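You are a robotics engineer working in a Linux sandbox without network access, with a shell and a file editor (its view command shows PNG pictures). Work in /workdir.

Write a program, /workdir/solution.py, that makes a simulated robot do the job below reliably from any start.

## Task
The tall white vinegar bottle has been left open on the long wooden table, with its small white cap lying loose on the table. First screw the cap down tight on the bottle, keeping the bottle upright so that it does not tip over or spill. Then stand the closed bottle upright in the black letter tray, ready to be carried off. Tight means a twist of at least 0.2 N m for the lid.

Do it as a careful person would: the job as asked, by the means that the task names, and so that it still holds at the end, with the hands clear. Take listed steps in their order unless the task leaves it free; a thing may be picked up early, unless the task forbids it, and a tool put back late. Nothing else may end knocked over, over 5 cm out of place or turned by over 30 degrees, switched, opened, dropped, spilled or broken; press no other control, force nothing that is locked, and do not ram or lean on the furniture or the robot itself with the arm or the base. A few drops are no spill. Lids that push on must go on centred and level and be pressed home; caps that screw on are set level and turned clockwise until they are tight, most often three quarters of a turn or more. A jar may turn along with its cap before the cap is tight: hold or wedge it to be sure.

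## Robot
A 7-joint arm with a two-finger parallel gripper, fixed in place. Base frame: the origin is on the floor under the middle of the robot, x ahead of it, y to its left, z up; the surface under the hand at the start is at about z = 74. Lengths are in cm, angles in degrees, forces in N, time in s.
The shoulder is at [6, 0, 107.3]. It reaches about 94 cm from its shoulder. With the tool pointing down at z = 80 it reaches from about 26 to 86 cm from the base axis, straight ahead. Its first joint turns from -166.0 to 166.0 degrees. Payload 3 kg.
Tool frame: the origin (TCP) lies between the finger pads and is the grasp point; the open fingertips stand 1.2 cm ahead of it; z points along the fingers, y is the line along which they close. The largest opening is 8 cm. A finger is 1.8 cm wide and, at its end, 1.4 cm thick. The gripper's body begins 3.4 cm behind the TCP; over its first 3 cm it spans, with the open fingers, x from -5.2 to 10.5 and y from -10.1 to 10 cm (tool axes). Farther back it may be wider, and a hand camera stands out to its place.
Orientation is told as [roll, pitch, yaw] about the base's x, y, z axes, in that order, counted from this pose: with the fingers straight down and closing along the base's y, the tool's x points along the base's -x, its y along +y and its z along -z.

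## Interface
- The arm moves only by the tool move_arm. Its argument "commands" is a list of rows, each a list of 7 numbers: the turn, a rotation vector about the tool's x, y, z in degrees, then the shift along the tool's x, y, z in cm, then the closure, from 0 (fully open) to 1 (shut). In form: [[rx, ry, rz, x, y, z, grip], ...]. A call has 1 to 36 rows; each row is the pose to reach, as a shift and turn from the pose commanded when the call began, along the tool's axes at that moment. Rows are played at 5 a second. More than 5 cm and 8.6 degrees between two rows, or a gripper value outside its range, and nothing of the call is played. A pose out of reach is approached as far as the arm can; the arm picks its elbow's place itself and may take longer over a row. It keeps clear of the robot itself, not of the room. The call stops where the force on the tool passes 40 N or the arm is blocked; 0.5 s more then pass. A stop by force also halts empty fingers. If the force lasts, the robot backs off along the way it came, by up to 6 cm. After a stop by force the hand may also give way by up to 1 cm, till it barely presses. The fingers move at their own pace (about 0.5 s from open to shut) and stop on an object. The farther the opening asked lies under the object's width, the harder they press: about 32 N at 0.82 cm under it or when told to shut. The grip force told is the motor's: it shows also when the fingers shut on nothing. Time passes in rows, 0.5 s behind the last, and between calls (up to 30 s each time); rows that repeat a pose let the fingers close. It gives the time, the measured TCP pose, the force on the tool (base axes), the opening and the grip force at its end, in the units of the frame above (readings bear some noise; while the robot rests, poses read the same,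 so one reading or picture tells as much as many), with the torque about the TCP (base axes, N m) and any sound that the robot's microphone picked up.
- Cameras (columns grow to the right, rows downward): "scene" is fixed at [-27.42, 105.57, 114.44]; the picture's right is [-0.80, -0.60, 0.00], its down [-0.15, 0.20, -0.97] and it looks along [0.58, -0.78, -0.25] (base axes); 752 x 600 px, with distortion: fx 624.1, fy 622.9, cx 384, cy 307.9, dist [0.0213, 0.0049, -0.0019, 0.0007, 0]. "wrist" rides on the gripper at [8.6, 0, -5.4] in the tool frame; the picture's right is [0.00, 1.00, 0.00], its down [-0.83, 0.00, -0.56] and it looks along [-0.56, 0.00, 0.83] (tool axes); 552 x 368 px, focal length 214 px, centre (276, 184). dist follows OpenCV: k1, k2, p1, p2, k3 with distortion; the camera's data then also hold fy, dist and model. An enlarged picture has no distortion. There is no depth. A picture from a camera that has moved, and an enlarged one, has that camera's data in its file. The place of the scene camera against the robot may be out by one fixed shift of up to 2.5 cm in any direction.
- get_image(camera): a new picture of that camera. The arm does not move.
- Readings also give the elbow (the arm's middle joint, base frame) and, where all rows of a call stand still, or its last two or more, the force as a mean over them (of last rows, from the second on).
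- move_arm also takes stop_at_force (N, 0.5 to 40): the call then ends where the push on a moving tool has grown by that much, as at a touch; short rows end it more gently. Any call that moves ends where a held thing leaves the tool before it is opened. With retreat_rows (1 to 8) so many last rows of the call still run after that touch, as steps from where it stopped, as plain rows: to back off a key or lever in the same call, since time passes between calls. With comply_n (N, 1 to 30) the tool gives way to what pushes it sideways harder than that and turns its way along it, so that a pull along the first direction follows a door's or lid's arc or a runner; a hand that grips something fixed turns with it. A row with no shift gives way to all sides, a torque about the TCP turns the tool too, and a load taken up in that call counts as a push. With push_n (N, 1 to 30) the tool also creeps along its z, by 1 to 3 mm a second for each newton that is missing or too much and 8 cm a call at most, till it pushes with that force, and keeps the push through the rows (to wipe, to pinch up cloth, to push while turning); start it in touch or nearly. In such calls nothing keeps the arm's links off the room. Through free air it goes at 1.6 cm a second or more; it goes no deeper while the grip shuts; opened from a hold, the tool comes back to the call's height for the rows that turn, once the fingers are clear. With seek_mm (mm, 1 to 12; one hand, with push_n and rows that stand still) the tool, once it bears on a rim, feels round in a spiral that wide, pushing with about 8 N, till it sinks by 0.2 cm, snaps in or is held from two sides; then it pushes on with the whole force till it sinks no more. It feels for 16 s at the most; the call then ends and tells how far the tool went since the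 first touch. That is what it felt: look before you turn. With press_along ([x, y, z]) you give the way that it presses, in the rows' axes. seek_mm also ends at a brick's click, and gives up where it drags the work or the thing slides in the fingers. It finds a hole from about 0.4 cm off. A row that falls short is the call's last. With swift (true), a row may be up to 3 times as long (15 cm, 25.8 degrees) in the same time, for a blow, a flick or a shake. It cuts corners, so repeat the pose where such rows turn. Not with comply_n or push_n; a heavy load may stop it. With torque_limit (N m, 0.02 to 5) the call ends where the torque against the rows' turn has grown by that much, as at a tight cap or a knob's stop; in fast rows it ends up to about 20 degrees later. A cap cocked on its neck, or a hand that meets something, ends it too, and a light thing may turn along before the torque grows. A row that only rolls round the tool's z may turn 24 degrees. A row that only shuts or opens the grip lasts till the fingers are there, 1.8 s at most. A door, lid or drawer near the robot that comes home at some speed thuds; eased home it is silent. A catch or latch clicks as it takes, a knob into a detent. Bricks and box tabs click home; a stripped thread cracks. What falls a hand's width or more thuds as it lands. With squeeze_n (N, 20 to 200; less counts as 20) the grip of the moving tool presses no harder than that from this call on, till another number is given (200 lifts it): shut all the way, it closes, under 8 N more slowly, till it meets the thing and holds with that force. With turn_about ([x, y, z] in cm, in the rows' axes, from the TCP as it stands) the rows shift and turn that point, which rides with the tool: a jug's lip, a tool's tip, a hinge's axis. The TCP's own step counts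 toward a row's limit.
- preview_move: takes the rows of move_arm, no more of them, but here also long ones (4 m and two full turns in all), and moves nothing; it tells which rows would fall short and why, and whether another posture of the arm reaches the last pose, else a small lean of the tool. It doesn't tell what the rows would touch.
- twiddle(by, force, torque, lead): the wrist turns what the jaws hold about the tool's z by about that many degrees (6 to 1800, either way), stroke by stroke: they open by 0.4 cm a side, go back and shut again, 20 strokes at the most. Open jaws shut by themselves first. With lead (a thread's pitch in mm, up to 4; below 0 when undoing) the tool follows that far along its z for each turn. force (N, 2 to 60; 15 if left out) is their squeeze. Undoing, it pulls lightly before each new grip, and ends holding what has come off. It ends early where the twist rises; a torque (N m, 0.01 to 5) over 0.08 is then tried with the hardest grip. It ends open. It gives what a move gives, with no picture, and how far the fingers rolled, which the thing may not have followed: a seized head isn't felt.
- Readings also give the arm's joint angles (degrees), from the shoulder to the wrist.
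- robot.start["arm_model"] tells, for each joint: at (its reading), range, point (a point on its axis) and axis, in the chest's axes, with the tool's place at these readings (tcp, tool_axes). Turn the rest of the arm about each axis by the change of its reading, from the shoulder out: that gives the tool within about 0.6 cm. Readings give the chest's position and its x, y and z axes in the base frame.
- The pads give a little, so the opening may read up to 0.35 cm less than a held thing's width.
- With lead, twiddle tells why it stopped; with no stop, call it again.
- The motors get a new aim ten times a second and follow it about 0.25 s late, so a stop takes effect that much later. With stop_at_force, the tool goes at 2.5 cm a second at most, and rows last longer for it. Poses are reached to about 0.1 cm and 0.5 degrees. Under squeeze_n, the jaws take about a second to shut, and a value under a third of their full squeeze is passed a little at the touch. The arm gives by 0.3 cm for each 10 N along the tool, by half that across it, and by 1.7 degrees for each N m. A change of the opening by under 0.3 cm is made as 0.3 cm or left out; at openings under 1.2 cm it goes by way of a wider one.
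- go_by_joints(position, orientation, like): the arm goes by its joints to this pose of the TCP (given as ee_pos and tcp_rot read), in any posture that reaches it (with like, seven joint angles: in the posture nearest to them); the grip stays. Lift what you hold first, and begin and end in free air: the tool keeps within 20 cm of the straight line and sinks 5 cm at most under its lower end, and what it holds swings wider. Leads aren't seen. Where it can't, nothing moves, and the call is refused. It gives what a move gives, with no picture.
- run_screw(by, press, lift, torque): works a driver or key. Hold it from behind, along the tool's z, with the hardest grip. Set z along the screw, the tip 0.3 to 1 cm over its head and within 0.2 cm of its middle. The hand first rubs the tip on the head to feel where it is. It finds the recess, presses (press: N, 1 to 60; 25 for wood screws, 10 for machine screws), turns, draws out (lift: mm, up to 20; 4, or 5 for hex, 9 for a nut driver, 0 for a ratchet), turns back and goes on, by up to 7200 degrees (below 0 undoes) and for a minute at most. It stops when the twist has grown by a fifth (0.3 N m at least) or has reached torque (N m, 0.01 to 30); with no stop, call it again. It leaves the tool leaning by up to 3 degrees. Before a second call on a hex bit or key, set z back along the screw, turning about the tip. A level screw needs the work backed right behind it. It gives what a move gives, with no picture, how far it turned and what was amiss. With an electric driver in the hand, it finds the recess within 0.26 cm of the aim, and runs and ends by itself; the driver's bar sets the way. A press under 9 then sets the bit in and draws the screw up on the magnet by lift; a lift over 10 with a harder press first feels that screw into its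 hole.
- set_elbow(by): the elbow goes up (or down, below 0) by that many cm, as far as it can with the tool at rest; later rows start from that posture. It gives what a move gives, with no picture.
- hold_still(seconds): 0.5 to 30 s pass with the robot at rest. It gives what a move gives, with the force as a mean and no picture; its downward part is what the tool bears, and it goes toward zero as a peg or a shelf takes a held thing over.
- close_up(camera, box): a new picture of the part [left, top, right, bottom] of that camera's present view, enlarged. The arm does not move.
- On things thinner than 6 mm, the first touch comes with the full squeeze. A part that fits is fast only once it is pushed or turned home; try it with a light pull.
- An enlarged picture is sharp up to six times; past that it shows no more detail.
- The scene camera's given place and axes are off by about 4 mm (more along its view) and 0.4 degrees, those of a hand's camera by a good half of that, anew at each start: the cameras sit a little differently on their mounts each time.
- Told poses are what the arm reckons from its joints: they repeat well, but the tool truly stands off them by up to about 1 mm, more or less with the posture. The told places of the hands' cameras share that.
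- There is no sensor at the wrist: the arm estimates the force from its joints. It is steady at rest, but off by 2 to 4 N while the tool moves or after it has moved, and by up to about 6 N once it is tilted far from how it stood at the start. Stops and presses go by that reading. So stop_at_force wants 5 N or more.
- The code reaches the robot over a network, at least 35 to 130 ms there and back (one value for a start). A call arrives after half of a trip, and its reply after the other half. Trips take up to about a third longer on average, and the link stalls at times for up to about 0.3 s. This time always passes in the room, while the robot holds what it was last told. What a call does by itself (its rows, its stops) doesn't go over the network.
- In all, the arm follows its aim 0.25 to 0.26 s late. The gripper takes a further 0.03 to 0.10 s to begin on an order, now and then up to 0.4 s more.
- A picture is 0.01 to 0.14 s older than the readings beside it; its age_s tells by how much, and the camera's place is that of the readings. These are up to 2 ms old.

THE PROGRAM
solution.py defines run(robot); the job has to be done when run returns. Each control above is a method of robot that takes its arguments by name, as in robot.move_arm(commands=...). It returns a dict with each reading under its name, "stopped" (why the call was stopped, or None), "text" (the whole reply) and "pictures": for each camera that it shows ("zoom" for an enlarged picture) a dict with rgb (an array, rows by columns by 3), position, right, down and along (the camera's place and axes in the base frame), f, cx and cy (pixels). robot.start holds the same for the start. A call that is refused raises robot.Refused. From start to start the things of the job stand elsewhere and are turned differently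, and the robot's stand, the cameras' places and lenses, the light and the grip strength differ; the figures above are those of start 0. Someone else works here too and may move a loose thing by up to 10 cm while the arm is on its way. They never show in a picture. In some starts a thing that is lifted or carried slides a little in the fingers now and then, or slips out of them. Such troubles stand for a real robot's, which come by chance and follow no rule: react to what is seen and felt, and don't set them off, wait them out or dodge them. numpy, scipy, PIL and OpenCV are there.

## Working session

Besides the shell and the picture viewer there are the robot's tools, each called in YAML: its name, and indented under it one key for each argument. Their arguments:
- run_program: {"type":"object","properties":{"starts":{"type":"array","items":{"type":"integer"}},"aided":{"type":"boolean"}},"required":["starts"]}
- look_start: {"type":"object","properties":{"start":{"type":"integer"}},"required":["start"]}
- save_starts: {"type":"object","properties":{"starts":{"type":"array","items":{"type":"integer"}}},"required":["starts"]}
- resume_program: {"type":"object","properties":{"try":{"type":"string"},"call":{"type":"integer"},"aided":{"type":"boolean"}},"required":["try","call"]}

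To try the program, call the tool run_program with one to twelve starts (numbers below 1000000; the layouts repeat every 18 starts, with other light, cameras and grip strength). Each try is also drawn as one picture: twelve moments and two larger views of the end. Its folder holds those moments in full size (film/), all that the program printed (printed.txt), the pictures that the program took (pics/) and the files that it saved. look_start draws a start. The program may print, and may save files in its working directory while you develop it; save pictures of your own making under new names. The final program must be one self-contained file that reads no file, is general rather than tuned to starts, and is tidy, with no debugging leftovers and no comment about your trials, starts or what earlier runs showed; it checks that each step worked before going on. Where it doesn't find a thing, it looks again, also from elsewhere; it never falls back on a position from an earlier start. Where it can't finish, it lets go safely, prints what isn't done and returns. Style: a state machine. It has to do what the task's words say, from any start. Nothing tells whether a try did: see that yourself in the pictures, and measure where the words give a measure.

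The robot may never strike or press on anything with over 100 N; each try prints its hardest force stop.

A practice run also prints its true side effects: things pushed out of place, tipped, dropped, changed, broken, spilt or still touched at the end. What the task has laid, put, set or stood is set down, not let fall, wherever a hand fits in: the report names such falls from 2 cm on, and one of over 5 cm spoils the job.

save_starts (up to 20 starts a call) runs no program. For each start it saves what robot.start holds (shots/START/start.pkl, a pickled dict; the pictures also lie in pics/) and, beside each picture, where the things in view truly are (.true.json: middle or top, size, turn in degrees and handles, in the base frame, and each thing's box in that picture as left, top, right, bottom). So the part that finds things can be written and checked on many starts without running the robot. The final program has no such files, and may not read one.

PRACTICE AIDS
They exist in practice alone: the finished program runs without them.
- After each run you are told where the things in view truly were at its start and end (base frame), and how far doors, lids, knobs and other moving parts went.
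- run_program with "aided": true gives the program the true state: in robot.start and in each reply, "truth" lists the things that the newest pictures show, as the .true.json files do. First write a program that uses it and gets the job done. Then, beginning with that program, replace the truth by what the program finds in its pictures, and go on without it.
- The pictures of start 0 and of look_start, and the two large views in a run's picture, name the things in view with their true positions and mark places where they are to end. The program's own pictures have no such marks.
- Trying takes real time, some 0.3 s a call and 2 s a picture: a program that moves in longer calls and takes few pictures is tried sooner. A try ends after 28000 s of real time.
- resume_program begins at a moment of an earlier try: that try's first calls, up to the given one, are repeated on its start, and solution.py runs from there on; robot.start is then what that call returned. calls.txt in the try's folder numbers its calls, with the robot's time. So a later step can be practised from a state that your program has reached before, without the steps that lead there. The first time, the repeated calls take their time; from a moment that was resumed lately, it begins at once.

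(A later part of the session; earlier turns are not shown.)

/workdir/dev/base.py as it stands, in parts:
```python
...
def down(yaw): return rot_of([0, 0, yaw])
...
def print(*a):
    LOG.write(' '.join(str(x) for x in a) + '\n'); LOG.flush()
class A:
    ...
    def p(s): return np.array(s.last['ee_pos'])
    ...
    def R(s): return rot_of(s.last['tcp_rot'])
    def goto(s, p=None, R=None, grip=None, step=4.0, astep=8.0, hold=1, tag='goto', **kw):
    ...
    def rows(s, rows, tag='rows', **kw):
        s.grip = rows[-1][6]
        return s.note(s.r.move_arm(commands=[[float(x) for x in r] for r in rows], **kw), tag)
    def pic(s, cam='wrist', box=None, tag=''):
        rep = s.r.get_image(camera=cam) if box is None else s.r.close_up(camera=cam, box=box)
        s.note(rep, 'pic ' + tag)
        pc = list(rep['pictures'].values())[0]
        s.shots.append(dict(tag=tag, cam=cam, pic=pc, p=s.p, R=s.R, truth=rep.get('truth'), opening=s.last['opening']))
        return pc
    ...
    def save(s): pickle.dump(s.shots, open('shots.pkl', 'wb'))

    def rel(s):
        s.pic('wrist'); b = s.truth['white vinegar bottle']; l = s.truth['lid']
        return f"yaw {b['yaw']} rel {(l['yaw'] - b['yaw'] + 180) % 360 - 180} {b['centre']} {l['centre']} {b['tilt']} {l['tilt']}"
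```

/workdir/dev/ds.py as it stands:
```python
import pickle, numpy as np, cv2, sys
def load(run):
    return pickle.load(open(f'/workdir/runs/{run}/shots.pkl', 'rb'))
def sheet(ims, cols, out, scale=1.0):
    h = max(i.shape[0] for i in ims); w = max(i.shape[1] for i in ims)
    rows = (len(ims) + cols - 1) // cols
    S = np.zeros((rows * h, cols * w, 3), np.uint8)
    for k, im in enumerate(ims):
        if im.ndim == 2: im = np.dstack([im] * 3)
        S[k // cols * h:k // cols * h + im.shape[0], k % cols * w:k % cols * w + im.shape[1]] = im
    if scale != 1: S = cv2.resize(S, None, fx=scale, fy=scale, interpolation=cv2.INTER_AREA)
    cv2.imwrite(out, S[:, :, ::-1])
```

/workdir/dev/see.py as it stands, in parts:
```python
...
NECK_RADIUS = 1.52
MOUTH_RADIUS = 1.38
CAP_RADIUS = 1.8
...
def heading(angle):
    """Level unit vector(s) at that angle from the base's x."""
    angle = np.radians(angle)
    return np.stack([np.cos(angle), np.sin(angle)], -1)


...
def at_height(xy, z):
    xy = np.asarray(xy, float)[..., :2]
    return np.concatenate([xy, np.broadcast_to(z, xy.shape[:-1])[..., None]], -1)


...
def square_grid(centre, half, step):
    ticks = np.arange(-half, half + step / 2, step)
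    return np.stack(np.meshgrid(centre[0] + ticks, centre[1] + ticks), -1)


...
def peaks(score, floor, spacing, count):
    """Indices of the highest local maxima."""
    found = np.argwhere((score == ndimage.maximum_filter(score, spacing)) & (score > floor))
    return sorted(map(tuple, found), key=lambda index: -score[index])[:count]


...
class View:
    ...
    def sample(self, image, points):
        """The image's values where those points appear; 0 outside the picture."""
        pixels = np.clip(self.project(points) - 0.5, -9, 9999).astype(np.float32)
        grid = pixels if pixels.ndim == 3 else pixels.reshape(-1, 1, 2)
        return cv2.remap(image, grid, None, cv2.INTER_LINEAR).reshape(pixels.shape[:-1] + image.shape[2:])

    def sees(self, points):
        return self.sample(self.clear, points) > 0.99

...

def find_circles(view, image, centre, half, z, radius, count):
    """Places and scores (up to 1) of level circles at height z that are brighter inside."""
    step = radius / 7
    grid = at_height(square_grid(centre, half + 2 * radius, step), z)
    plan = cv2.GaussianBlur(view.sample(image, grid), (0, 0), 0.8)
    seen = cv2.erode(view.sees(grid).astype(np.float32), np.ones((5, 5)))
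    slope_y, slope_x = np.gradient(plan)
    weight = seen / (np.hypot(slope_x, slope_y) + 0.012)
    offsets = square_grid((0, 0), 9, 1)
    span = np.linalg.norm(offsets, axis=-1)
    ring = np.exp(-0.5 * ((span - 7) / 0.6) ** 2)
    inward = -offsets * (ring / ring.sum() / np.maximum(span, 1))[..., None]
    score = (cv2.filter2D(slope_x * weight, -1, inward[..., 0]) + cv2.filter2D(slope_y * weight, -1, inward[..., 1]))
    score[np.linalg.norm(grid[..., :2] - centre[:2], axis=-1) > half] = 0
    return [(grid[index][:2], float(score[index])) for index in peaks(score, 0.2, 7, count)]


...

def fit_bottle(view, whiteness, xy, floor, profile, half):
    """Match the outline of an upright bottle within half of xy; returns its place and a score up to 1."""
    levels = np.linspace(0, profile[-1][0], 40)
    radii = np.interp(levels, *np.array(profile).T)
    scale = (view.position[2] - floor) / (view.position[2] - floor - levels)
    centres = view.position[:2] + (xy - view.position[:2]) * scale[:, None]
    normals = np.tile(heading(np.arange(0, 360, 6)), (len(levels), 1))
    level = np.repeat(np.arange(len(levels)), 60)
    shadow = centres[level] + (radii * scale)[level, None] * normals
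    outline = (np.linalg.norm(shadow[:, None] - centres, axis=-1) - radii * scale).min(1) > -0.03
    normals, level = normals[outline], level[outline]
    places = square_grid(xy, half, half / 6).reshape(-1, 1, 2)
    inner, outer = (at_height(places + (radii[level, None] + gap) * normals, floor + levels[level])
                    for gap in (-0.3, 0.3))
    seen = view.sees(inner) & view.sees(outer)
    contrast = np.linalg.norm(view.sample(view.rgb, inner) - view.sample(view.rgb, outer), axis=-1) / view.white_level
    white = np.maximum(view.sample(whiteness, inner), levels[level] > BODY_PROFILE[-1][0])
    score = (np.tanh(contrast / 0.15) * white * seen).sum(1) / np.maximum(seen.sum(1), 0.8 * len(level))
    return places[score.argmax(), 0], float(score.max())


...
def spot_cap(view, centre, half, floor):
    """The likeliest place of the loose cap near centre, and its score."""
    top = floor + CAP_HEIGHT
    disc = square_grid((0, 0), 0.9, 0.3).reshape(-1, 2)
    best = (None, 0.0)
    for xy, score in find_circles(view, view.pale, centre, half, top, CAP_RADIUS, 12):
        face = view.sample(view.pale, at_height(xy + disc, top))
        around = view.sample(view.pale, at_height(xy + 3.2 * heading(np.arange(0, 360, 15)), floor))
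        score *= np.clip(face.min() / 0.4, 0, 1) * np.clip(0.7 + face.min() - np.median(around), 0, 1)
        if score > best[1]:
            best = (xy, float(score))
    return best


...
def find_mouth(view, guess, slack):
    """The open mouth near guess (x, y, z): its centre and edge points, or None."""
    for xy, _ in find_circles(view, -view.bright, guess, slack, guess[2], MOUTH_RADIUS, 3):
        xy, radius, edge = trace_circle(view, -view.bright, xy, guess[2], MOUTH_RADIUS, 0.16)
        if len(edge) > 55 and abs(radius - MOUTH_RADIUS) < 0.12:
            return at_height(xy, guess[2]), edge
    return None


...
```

View /tmp/m.png

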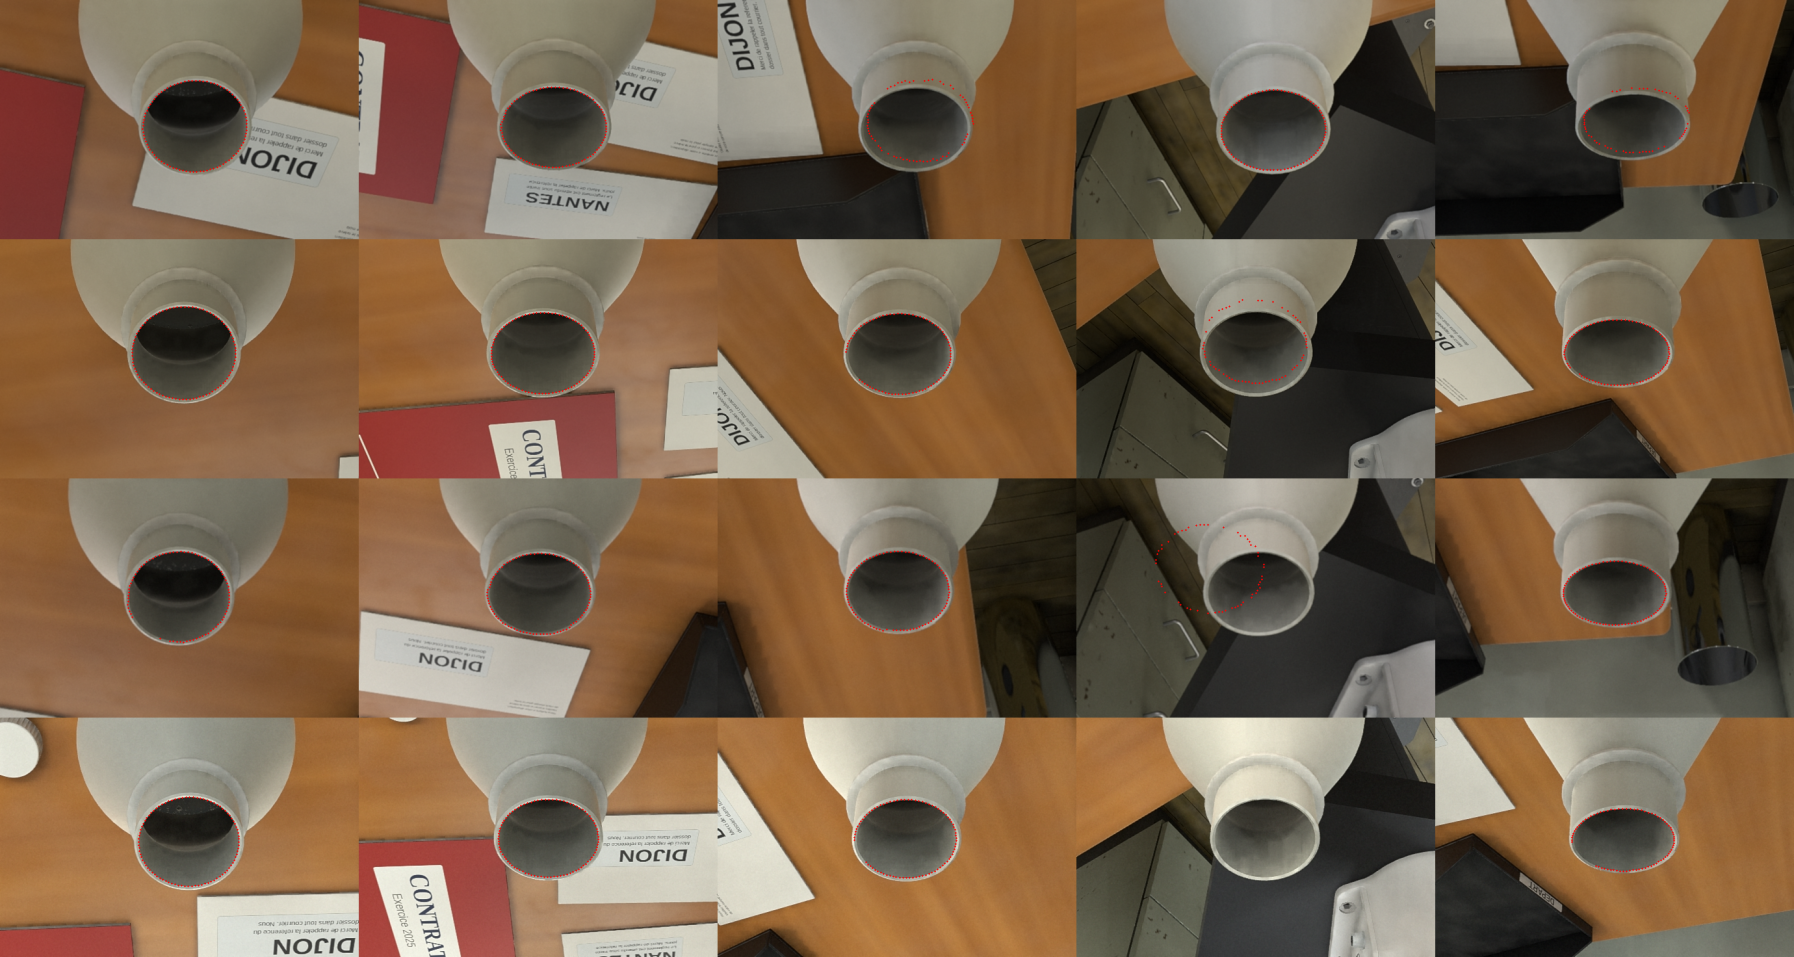

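```bash
cd /workdir/dev && python - <<'EOF'
s=open('see.py').read()
a=s.index('def find_circles'); b=s.index('def fit_bottle')
s=s[:a]+'''def find_circles(view, image, centre, half, z, radius, cells, count):
    """Places and scores (up to 1) of level circles at height z that are brighter inside."""
    step = radius / cells
    grid = at_height(square_grid(centre, half + 1.5 * radius, step), z)
    plan = cv2.GaussianBlur(view.sample(image, grid), (0, 0), 0.8)
    seen = cv2.erode(view.sees(grid).astype(np.float32), np.ones((5, 5)))
    slope_y, slope_x = np.gradient(plan)
    weight = seen / (np.hypot(slope_x, slope_y) + 0.012)
    offsets = square_grid((0, 0), cells + 2, 1)
    span = np.linalg.norm(offsets, axis=-1)
    ring = np.exp(-0.5 * ((span - cells) / 0.6) ** 2)
    inward = -offsets * (ring / ring.sum() / np.maximum(span, 1))[..., None]
    score = cv2.filter2D(slope_x * weight, -1, inward[..., 0]) + cv2.filter2D(slope_y * weight, -1, inward[..., 1])
    score[np.linalg.norm(grid[..., :2] - centre[:2], axis=-1) > half] = 0
    return [(grid[index][:2], float(score[index])) for index in peaks(score, 0.2, 7, count)]


def trace_circle(view, image, centre, z, radius, slack):
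    """Fit a level circle that is brighter inside; returns its centre, radius and clear edge points."""
    rays = heading(np.arange(0, 360, 4))
    for width in (slack, 0.7 * slack):
        spans = radius + np.linspace(-width, width, 41)
        points = at_height(centre + spans[None, :, None] * rays[:, None], z)
        fall = -ndimage.gaussian_filter1d(view.sample(image, points), 3, axis=1, order=1, mode='nearest')
        mass = np.maximum(fall, 1e-9) ** 2 * (np.abs(np.arange(41) - fall.argmax(1)[:, None]) <= 5)
        edge = centre + (mass @ spans / mass.sum(1))[:, None] * rays
        fit = optimize.least_squares(lambda c: np.linalg.norm(edge - c[:2], axis=1) - c[2],
                                     [*centre, radius], loss='cauchy', f_scale=0.015)
        centre, radius = fit.x[:2], fit.x[2]
    return centre, radius, at_height(edge[(np.abs(fit.fun) < 0.03) & (fall.max(1) > 0.003)], z)


'''+s[b:]
s=s.replace("top, CAP_RADIUS, 12)","top, CAP_RADIUS, 7, 12)")
s=s.replace("MOUTH_RADIUS, 3):","MOUTH_RADIUS, 30, 3):").replace("MOUTH_RADIUS, 0.16)","MOUTH_RADIUS, 0.14)").replace("MOUTH_RADIUS = 1.38","MOUTH_RADIUS = 1.37")
open('see.py','w').write(s)
EOF
python t3.py
```

```text
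1 [-0.392 -0.24   0.17   0.035  0.006  0.042] [ 0.03  -0.025  0.033] 1.369 3.4 | 4 views [-0.391 -0.136  0.015] [ 0.029 -0.025  0.222] 1.369 [76, 72, 71, 87, 76]
     [ 0.007 -0.002  0.031  0.033  0.014  0.01  -0.002 -0.007  0.001 -0.002]
2 [-0.02   0.11   0.078 -0.01  -0.099 -0.029] [-0.04   0.125  0.006] 1.377 3.3 | 4 views [-0.026  0.118  0.075] [-0.041  0.125  0.013] 1.375 [84, 84, 66, 88, 74]
     [-0.002  0.001  0.001 -0.015 -0.006  0.016  0.011 -0.002  0.005  0.005]
3 [-0.064  0.134 -0.08   0.076  0.102 -0.037] [ 0.107 -0.009  0.103] 1.36 9.2 | 4 views [-0.053  0.051  0.054] [ 0.108 -0.009 -0.063] 1.363 [65, 76, 76, 88, 77]
     [ 0.039  0.019 -0.016  0.003  0.022  0.01  -0.006 -0.012 -0.011 -0.008]
4 [-0.208 -0.104 -0.213  0.029 -0.066  0.13 ] [ 0.022 -0.004 -0.022] 1.366 2.7 | 4 views [-0.228 -0.151 -0.129] [ 0.02  -0.006 -0.123] 1.364 [81, 81, 67, 87, 72]
     [ 0.003  0.001 -0.009 -0.003 -0.001  0.008 -0.    -0.009  0.014  0.014]
5 [-0.034 -0.036 -0.183  0.022  0.008 -0.275] [-0.035  0.022 -0.006] 1.372 3.6 | 4 views [ 0.004 -0.081 -0.073] [-0.031  0.024 -0.105] 1.368 [80, 85, 76, 78, 71]
     [ 0.004 -0.     0.009  0.008  0.011 -0.018  0.001  0.014 -0.015  0.   ]
6 [-0.153 -0.015 -0.013  0.017 -0.153  0.139] [0.037 0.085 0.009] 1.369 3.7 | 4 views [-0.184  0.006 -0.058] [0.035 0.084 0.049] 1.37 [83, 84, 74, 89, 72]
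     [ 0.    -0.    -0.016 -0.007  0.008  0.018  0.    -0.015  0.017  0.011]
7 [-0.011  0.097 -0.293 -0.019  0.209  0.005] [-0.016  0.005 -0.066] 1.37 2.5 | 4 views [ 0.007 -0.026 -0.071] [-0.014  0.005 -0.309] 1.368 [90, 89, 80, 88, 77]
     [ 0.004 -0.007 -0.005  0.011  0.013 -0.006 -0.003  0.002 -0.008  0.001]
8 [ 0.064 -0.19   0.316  0.186  0.023 -0.249] [ 0.028  0.077 -0.005] 1.369 10.4 | 4 views [ 0.095 -0.032  0.084] [0.03  0.081 0.28 ] 1.371 [67, 68, 75, 85, 76]
     [-0.004  0.005 -0.006  0.007  0.    -0.019 -0.009 -0.001 -0.014 -0.013]
9 [-0.028 -0.001  0.016  0.075  0.071 -0.04 ] [ 0.118 -0.032  0.096] 1.352 7.8 | 4 views [-0.017 -0.014  0.034] [ 0.118 -0.031  0.073] 1.355 [76, 70, 74, 90, 83]
     [ 0.003  0.002  0.006  0.005 -0.009 -0.015 -0.003  0.01  -0.004 -0.003]
10 [ 0.103  0.063 -0.105  0.012  0.006 -0.096] [-0.016 -0.015  0.02 ] 1.376 1.9 | 4 views [ 0.11   0.01  -0.007] [-0.015 -0.014 -0.088] 1.373 [90, 89, 80, 90, 74]
     [-0.001 -0.    -0.006 -0.013  0.004  0.014  0.006 -0.005  0.     0.001]
11 [-0.062 -0.007  0.742 -0.078  0.13  -0.012] [-0.067 -0.048  0.025] 1.371 10.2 | 4 views [-0.049  0.257  0.303] [-0.066 -0.047  0.528] 1.376 [65, 75, 73, 83, 75]
     [ 0.005 -0.001  0.023  0.042  0.007  0.015 -0.005 -0.007 -0.004 -0.007]
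12 [-0.015 -0.025  0.163 -0.098  0.107 -0.049] [-0.017  0.027 -0.086] 1.384 9.8 | 4 views [-0.001  0.035  0.085] [-0.017  0.028  0.017] 1.386 [71, 71, 78, 85, 78]
     [ 0.    -0.009 -0.001 -0.006 -0.006  0.02   0.004 -0.001 -0.007 -0.007]
```

```bash
cd /workdir && grep -n -E "16[4-9]\.[0-9] s|17[0-3]\.[0-9] s" runs/006_start0/calls.txt; head -3 runs/006_start0/calls.txt; cat > dev/e10.py <<'EOF'
def run(robot):
    a = A(robot); a.grip = 1
    def look(tag):
        a.pic('scene', [440, 225, 510, 295], tag); a.pic('wrist', [196, 190, 356, 310], tag); print('RES', tag, a.p, a.last['opening'], a.last['force'], a.rel())
    look('held')
    a.rows([[0, 0, 0, 0, 0, 0, 0.3]] * 3); look('open')
    for i in range(4):
        a.rows([[0, 0, -8 * k, 0, 0, -0.035 * k, 0.3] for k in range(1, 5)]); look(f'turn{i}')
    a.save()
EOF
cat dev/base.py dev/e10.py > solution.py
```

```text
145:145 164.7 s move_arm
146:146 164.8 s close_up
147:147 166.6 s move_arm
148:148 168.1 s move_arm
149:149 172.3 s move_arm
1 2.2 s move_arm
2 2.3 s get_image
3 3.7 s move_arm
```

resume_program:
  try: "006_start0"
  call: 147
  aided: true

```text
start 0: the program ran to its end; ended at 176 s after 23 calls; force stops 0; side effects: none; picture: runs/011_start0/film.png
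truly, at the start (base frame, cm): white vinegar bottle middle [12.3, 34.1, 86.6], turned -58.0 degrees; outgoing tray middle [14.3, 64.5, 77.0], turned -45.0 degrees; lid middle [43.1, 17.7, 74.8], turned -45.0 degrees; contract middle [55.3, 27.0, 74.2], turned 43.0 degrees
truly, at the end (base frame, cm): white vinegar bottle middle [11.1, 32.5, 86.6], turned -36.0 degrees; outgoing tray middle [14.3, 64.5, 77.0], turned -45.0 degrees; lid middle [11.1, 32.5, 98.8], turned -151.0 degrees; letter middle [29.1, 44.7, 74.1], turned -48.0 degrees; letter middle [39.4, 54.9, 74.1], turned -43.0 degrees
```

```bash
cd /workdir/dev && grep RES ../runs/011_start0/log.txt; python -c "
from ds import *
S=load('011_start0')
ims=[cv2.resize(x['pic']['rgb'],(450,int(450*x['pic']['rgb'].shape[0]/x['pic']['rgb'].shape[1]))) for x in S if x['tag']]
sheet(ims,4,'/tmp/g.png')"
```

```text
RES held [12.26 33.54 98.82] 3.49 [0.3, -2.0, 1.4] yaw -87.0 rel -115.0 [12.3, 33.7, 86.7] [12.2, 33.6, 98.9] 0 0
RES open [12.28 33.55 98.84] 5.58 [0.4, -2.4, 1.7] yaw -87.0 rel -115.0 [11.8, 33.5, 86.8] [11.3, 33.3, 99.0] 3 3
RES turn0 [12.26 33.52 98.91] 5.58 [-1.8, -0.4, -3.0] yaw -55.0 rel -115.0 [11.2, 33.1, 86.7] [11.5, 32.8, 98.9] 2 2
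RES turn1 [12.2  33.55 99.13] 5.62 [-1.0, -2.1, 0.5] yaw -36.0 rel -115.0 [11.1, 32.5, 86.7] [11.1, 32.6, 98.9] 0 0
RES turn2 [12.2  33.56 99.28] 5.62 [0.5, -3.2, -0.8] yaw -36.0 rel -115.0 [11.1, 32.5, 86.6] [11.1, 32.5, 98.8] 0 0
RES turn3 [12.25 33.53 99.43] 5.62 [0.5, -2.8, 0.9] yaw -36.0 rel -115.0 [11.1, 32.5, 86.6] [11.1, 32.5, 98.8] 0 0
```

View /tmp/g.png

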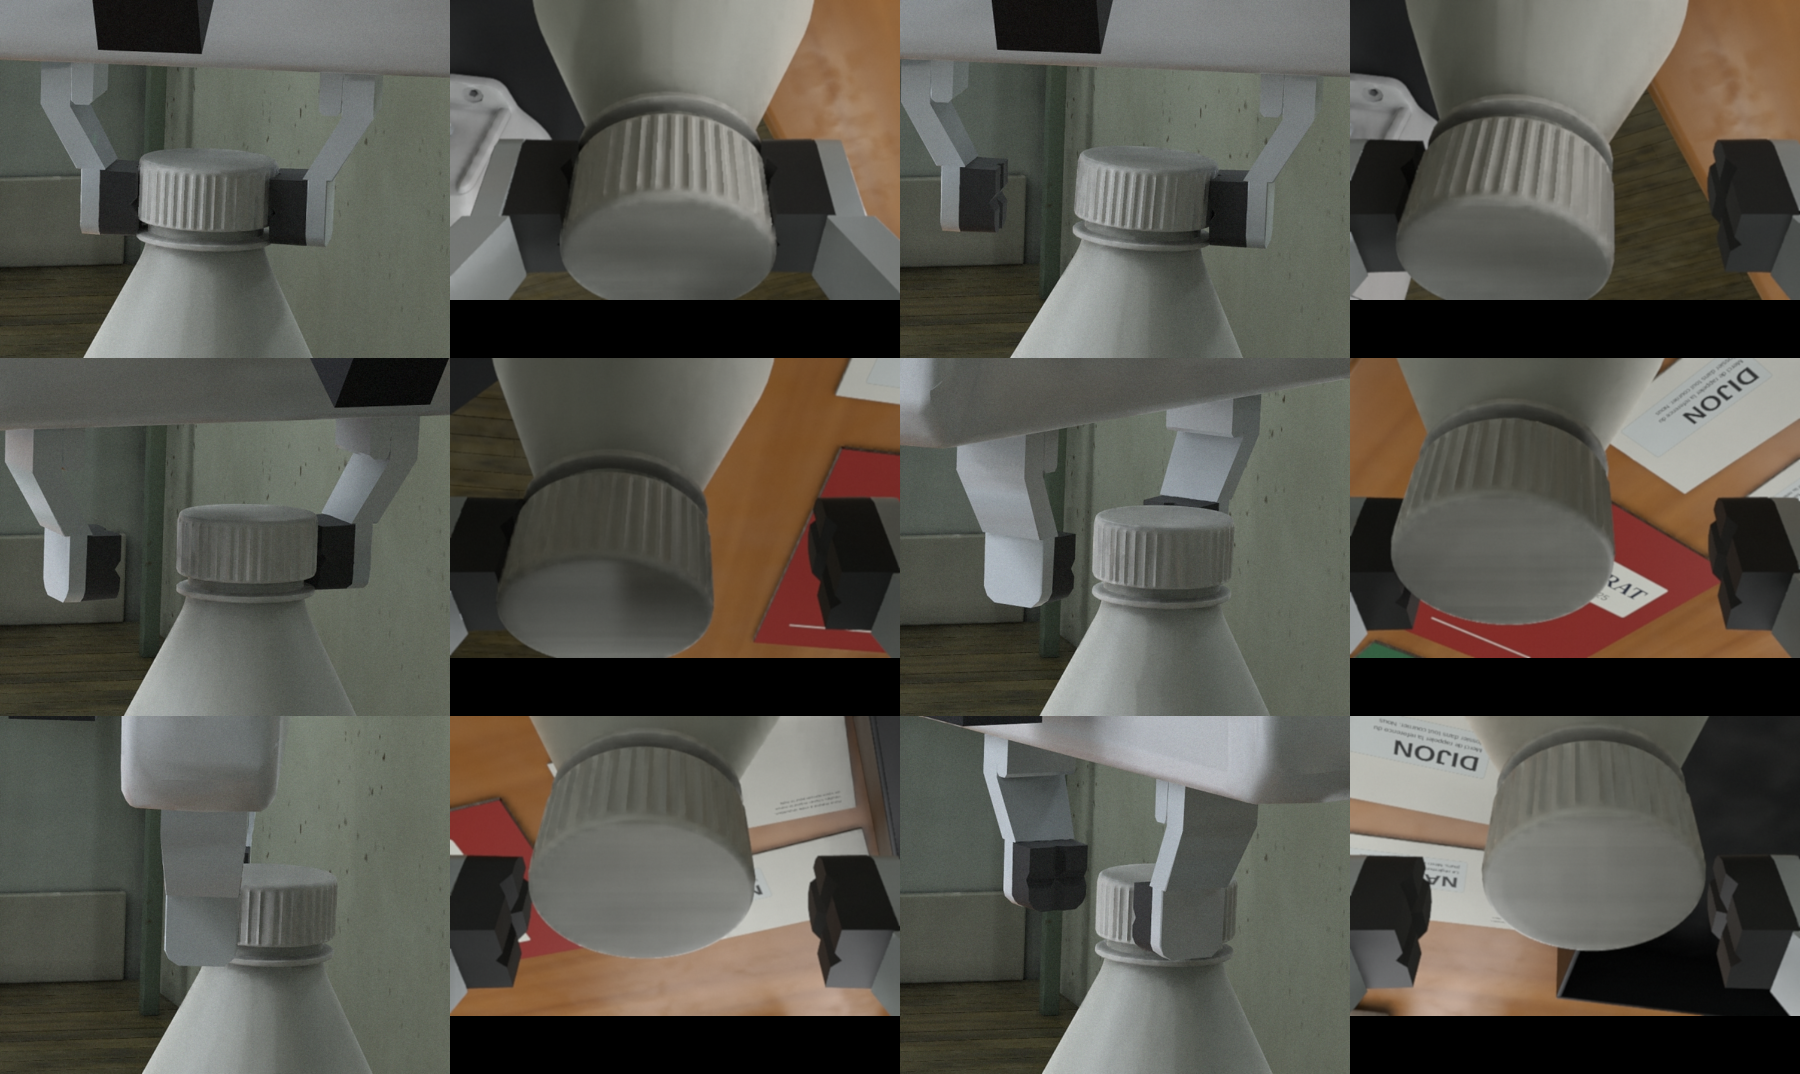

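```bash
cd /workdir && cat > dev/e11.py <<'EOF'
def run(robot):
    a = A(robot); a.grip = 0.3
    def attempt(name, z, P, total=90, deg=5, servo=True):
        a.goto([*a.p[:2], 101.6], None, grip=0.3)
        a.goto([*a.p[:2], 101.6], down(60)); a.goto(None, down(170))
        a.rel(); b = a.truth['lid']['centre']
        a.goto([b[0], b[1], z], down(170), step=1); a.goto([b[0], b[1], z], down(170), step=1)
        a.rows([[0, 0, 0, 0, 0, 0, 1]] * 3, squeeze_n=200)
        p0 = a.p
        u = p0[:2] - [6, 0]; u = np.append(u / np.linalg.norm(u), 0)
        d = a.R.T @ (-0.35 * P / 30 * u)
        a.rows([[0, 0, 0, d[0] * k / 6, d[1] * k / 6, k * P / 25 / 6, 1] for k in range(1, 7)], tag='pre')
        kw = dict(push_n=P) if servo else {}
        print('RES', name, 'p0', p0, 'push', (a.p - p0).round(2), a.last['force'], a.last['stopped'])
        for i in range(total // 30):
            a.rows([[0, 0, deg * k, 0, 0, 0, 1] for k in range(1, 30 // deg + 1)], **kw)
            print('RES   ', a.p, a.last['tcp_rot'], a.last['force'], a.last['moment'][2], a.last['opening'], a.last['stopped'], a.rel())
            if a.p[2] < 99.0 or a.last['stopped']: break
        F = a.last['force'][2]
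        d = a.R.T @ (0.35 * P / 30 * u)
        a.rows([[0, 0, 0, d[0] * k / 4, d[1] * k / 4, -k * F / 25 / 4, 1] for k in range(1, 5)], tag='unload')
        print('RES   unloaded', a.p, a.last['force'])
        a.rows([[0, 0, 0, 0, 0, 0, 0.3]] * 3); print('RES   open', a.p, a.last['force'], a.rel())
    for P in (10, 15, 20, 23, 26, 30): attempt(f'ledge {P}', 99.25, P)
    attempt('pos 34', 99.25, 36, servo=False, total=150)
    a.goto([*a.p[:2], 102], None)
EOF
cat dev/base.py dev/e11.py > solution.py
```

```text
(no output)
```

resume_program:
  try: "008_start10"
  call: 40
  aided: true

```text
start 10: the program ran to its end; ended at 209 s after 120 calls; force stops 0; side effects: none; picture: runs/012_start10/film.png
truly, at the start (base frame, cm): white vinegar bottle middle [43.3, 19.6, 86.6], turned 166.0 degrees; outgoing tray middle [25.4, 75.6, 77.0], turned -45.0 degrees
truly, at the end (base frame, cm): white vinegar bottle middle [27.1, 36.0, 86.6], turned -50.0 degrees; outgoing tray middle [25.4, 75.6, 77.0], turned -45.0 degrees; lid middle [27.1, 36.0, 98.8], turned 30.0 degrees; letter middle [40.2, 55.8, 74.1], turned -48.0 degrees
```

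```bash
cd /workdir && grep RES runs/012_start10/log.txt | cut -c1-200
```

```text
RES ledge 10 p0 [26.96 36.2  99.17] push [0. 0. 0.] [1.4, 1.4, 7.3] None
RES    [26.99 36.2  99.15] [-0.2, -0.1, 140.3] [0.1, -4.0, 11.4] -0.07 3.46 None yaw 147.0 rel 98.0 [27.0, 36.2, 86.7] [27.0, 36.2, 98.9] 0 0
RES    [26.96 36.28 99.16] [-0.1, -0.2, 110.2] [1.4, 0.7, 7.6] -0.07 3.46 None yaw 117.0 rel 98.0 [27.0, 36.2, 86.7] [27.0, 36.2, 98.9] 0 0
RES    [27.   36.29 99.15] [-0.1, -0.2, 80.1] [-0.2, -0.6, 10.4] 0.01 3.46 None yaw 87.0 rel 97.0 [27.0, 36.2, 86.6] [27.0, 36.2, 98.9] 0 0
RES   unloaded [27.   36.29 99.15] [-0.2, 1.2, 2.7]
RES   open [27.   36.29 99.15] [-0.6, 0.2, 0.6] yaw 87.0 rel 97.0 [27.0, 36.2, 86.6] [27.0, 36.2, 98.9] 0 0
RES ledge 15 p0 [27.01 36.24 99.23] push [0. 0. 0.] [0.5, -1.8, 13.3] None
RES    [27.   36.23 99.15] [-0.3, 0.0, 140.2] [-0.2, -1.1, 15.5] 0.27 3.51 None yaw 61.0 rel 95.0 [27.0, 36.2, 86.6] [27.0, 36.2, 98.9] 0 0
RES    [27.02 36.23 99.15] [-0.3, -0.2, 110.5] [-0.2, -0.8, 16.2] 0.11 3.51 None yaw 33.0 rel 93.0 [27.0, 36.2, 86.6] [27.0, 36.2, 98.9] 0 0
RES    [27.09 36.23 99.16] [-0.1, -0.4, 80.1] [1.4, 1.0, 13.3] 0.06 3.51 None yaw 3.0 rel 93.0 [27.1, 36.2, 86.6] [27.1, 36.2, 98.9] 0 0
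RES   unloaded [27.09 36.27 99.16] [0.4, -1.3, 3.5]
RES   open [27.09 36.26 99.16] [1.1, -0.4, -0.9] yaw 3.0 rel 93.0 [27.1, 36.2, 86.6] [27.1, 36.2, 98.9] 0 0
RES ledge 20 p0 [27.11 36.27 99.22] push [-0.02 -0.02  0.  ] [4.0, 2.2, 14.7] None
RES    [27.07 36.23 99.16] [-0.4, -0.1, 140.4] [2.5, 2.0, 19.7] 0.05 3.49 None yaw -22.0 rel 89.0 [27.0, 36.2, 86.6] [27.0, 36.2, 98.9] 0 0
RES    [27.05 36.18 99.16] [-0.2, -0.3, 110.5] [-0.1, -1.7, 20.9] 0.26 3.49 None yaw -52.0 rel 89.0 [27.0, 36.2, 86.6] [27.0, 36.2, 98.9] 0 0
RES    [27.09 36.2  99.16] [-0.1, -0.4, 80.6] [0.9, 0.5, 19.4] 0.13 3.49 None yaw -81.0 rel 88.0 [27.1, 36.2, 86.6] [27.1, 36.2, 98.9] 0 0
RES   unloaded [27.1  36.22 99.16] [0.8, 0.8, 2.7]
RES   open [27.09 36.22 99.07] [2.0, 1.1, 0.7] yaw -82.0 rel 89.0 [27.1, 36.2, 86.6] [27.1, 36.2, 98.9] 0 0
RES ledge 23 p0 [27.12 36.26 99.31] push [-0.04 -0.03  0.  ] [4.0, 2.3, 18.9] None
RES    [27.04 36.17 99.17] [-0.2, 0.1, 140.4] [2.7, -1.5, 23.4] 0.18 3.51 None yaw -107.0 rel 87.0 [27.0, 36.2, 86.6] [27.0, 36.2, 98.9] 0 0
RES    [27.04 36.22 99.14] [-0.2, -0.1, 110.8] [-1.9, -0.1, 23.2] 0.09 3.51 None yaw -133.0 rel 84.0 [27.0, 36.2, 86.6] [27.0, 36.2, 98.9] 0 0
RES    [27.06 36.27 99.14] [-0.2, -0.4, 80.6] [2.0, 2.8, 24.8] 0.0 3.49 None yaw -161.0 rel 82.0 [27.1, 36.3, 86.6] [27.1, 36.3, 98.8] 0 0
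RES   unloaded [27.08 36.3  99.15] [1.9, -0.2, 4.8]
RES   open [27.07 36.28 99.15] [2.7, 1.0, -0.5] yaw -162.0 rel 83.0 [27.1, 36.3, 86.6] [27.1, 36.3, 98.9] 0 0
RES ledge 26 p0 [27.14 36.34 99.28] push [-0.01 -0.01 -0.01] [3.5, 2.5, 20.5] None
RES    [27.16 36.39 98.8 ] [-1.1, 0.2, 140.7] [2.9, -0.7, 25.5] 0.28 3.55 None yaw 177.0 rel 82.0 [27.1, 36.4, 86.6] [27.1, 36.4, 98.8] 0 0
RES   unloaded [27.15 36.4  98.81] [1.8, 1.8, 4.0]
RES   open [27.15 36.44 98.84] [1.9, -0.5, 5.4] yaw 176.0 rel 82.0 [27.5, 36.8, 86.8] [27.8, 37.2, 99.0] 2 3
RES ledge 30 p0 [27.16 36.4  99.22] push [-0.01 -0.01 -0.02] [3.5, 2.8, 22.8] None
RES    [27.18 36.43 99.07] [-1.7, 0.0, 140.4] [3.5, 1.6, 28.6] 0.2 3.53 None yaw 152.0 rel 80.0 [27.2, 36.4, 86.6] [27.2, 36.4, 98.8] 0 0
RES    [27.2  36.36 99.1 ] [-1.5, -0.5, 110.7] [2.7, 1.2, 29.6] 0.31 3.53 None yaw 124.0 rel 80.0 [27.3, 36.3, 86.6] [27.3, 36.3, 98.8] 0 0
RES    [27.23 36.37 99.11] [-1.3, -0.7, 80.2] [5.0, 2.2, 31.3] 0.09 3.51 None yaw 96.0 rel 80.0 [27.2, 36.2, 86.6] [27.2, 36.2, 98.8] 0 0
RES   unloaded [27.22 36.37 99.12] [2.6, -1.5, 4.5]
RES   open [27.23 36.36 99.12] [1.7, 0.1, 0.1] yaw 96.0 rel 80.0 [27.2, 36.2, 86.6] [27.2, 36.2, 98.8] 0 0
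RES pos 34 p0 [27.21 36.21 99.27] push [ 0.    0.   -0.05] [2.7, 1.0, 28.6] None
RES    [27.11 36.14 99.09] [-1.4, -0.1, 140.5] [-1.9, 2.9, 26.2] 0.01 3.51 None yaw 68.0 rel 80.0 [27.1, 36.1, 86.7] [27.1, 36.1, 98.8] 0 0
RES    [27.14 36.11 99.1 ] [-1.1, -0.2, 111.1] [1.3, 0.4, 27.3] 0.26 3.51 None yaw 39.0 rel 80.0 [27.1, 36.1, 86.6] [27.1, 36.1, 98.8] 0 0
RES    [27.15 36.1  99.11] [-0.8, -0.5, 80.7] [1.6, -0.8, 26.5] 0.09 3.51 None yaw 9.0 rel 80.0 [27.1, 36.0, 86.6] [27.1, 36.0, 98.8] 0 0
RES    [27.15 36.1  99.12] [-0.6, -0.6, 50.8] [1.9, 2.3, 26.3] 0.2 3.51 None yaw -21.0 rel 80.0 [27.1, 36.0, 86.6] [27.1, 36.0, 98.8] 0 0
RES    [27.16 36.02 99.12] [-0.4, -0.6, 20.8] [4.6, -1.0, 28.9] -0.12 3.51 None yaw -50.0 rel 80.0 [27.1, 36.0, 86.6] [27.1, 36.0, 98.8] 0 0
RES   unloaded [27.19 36.1  99.13] [2.3, -1.5, 5.0]
RES   open [27.17 36.07 99.12] [2.2, 0.8, -0.2] yaw -50.0 rel 80.0 [27.1, 36.0, 86.6] [27.1, 36.0, 98.8] 0 0
```

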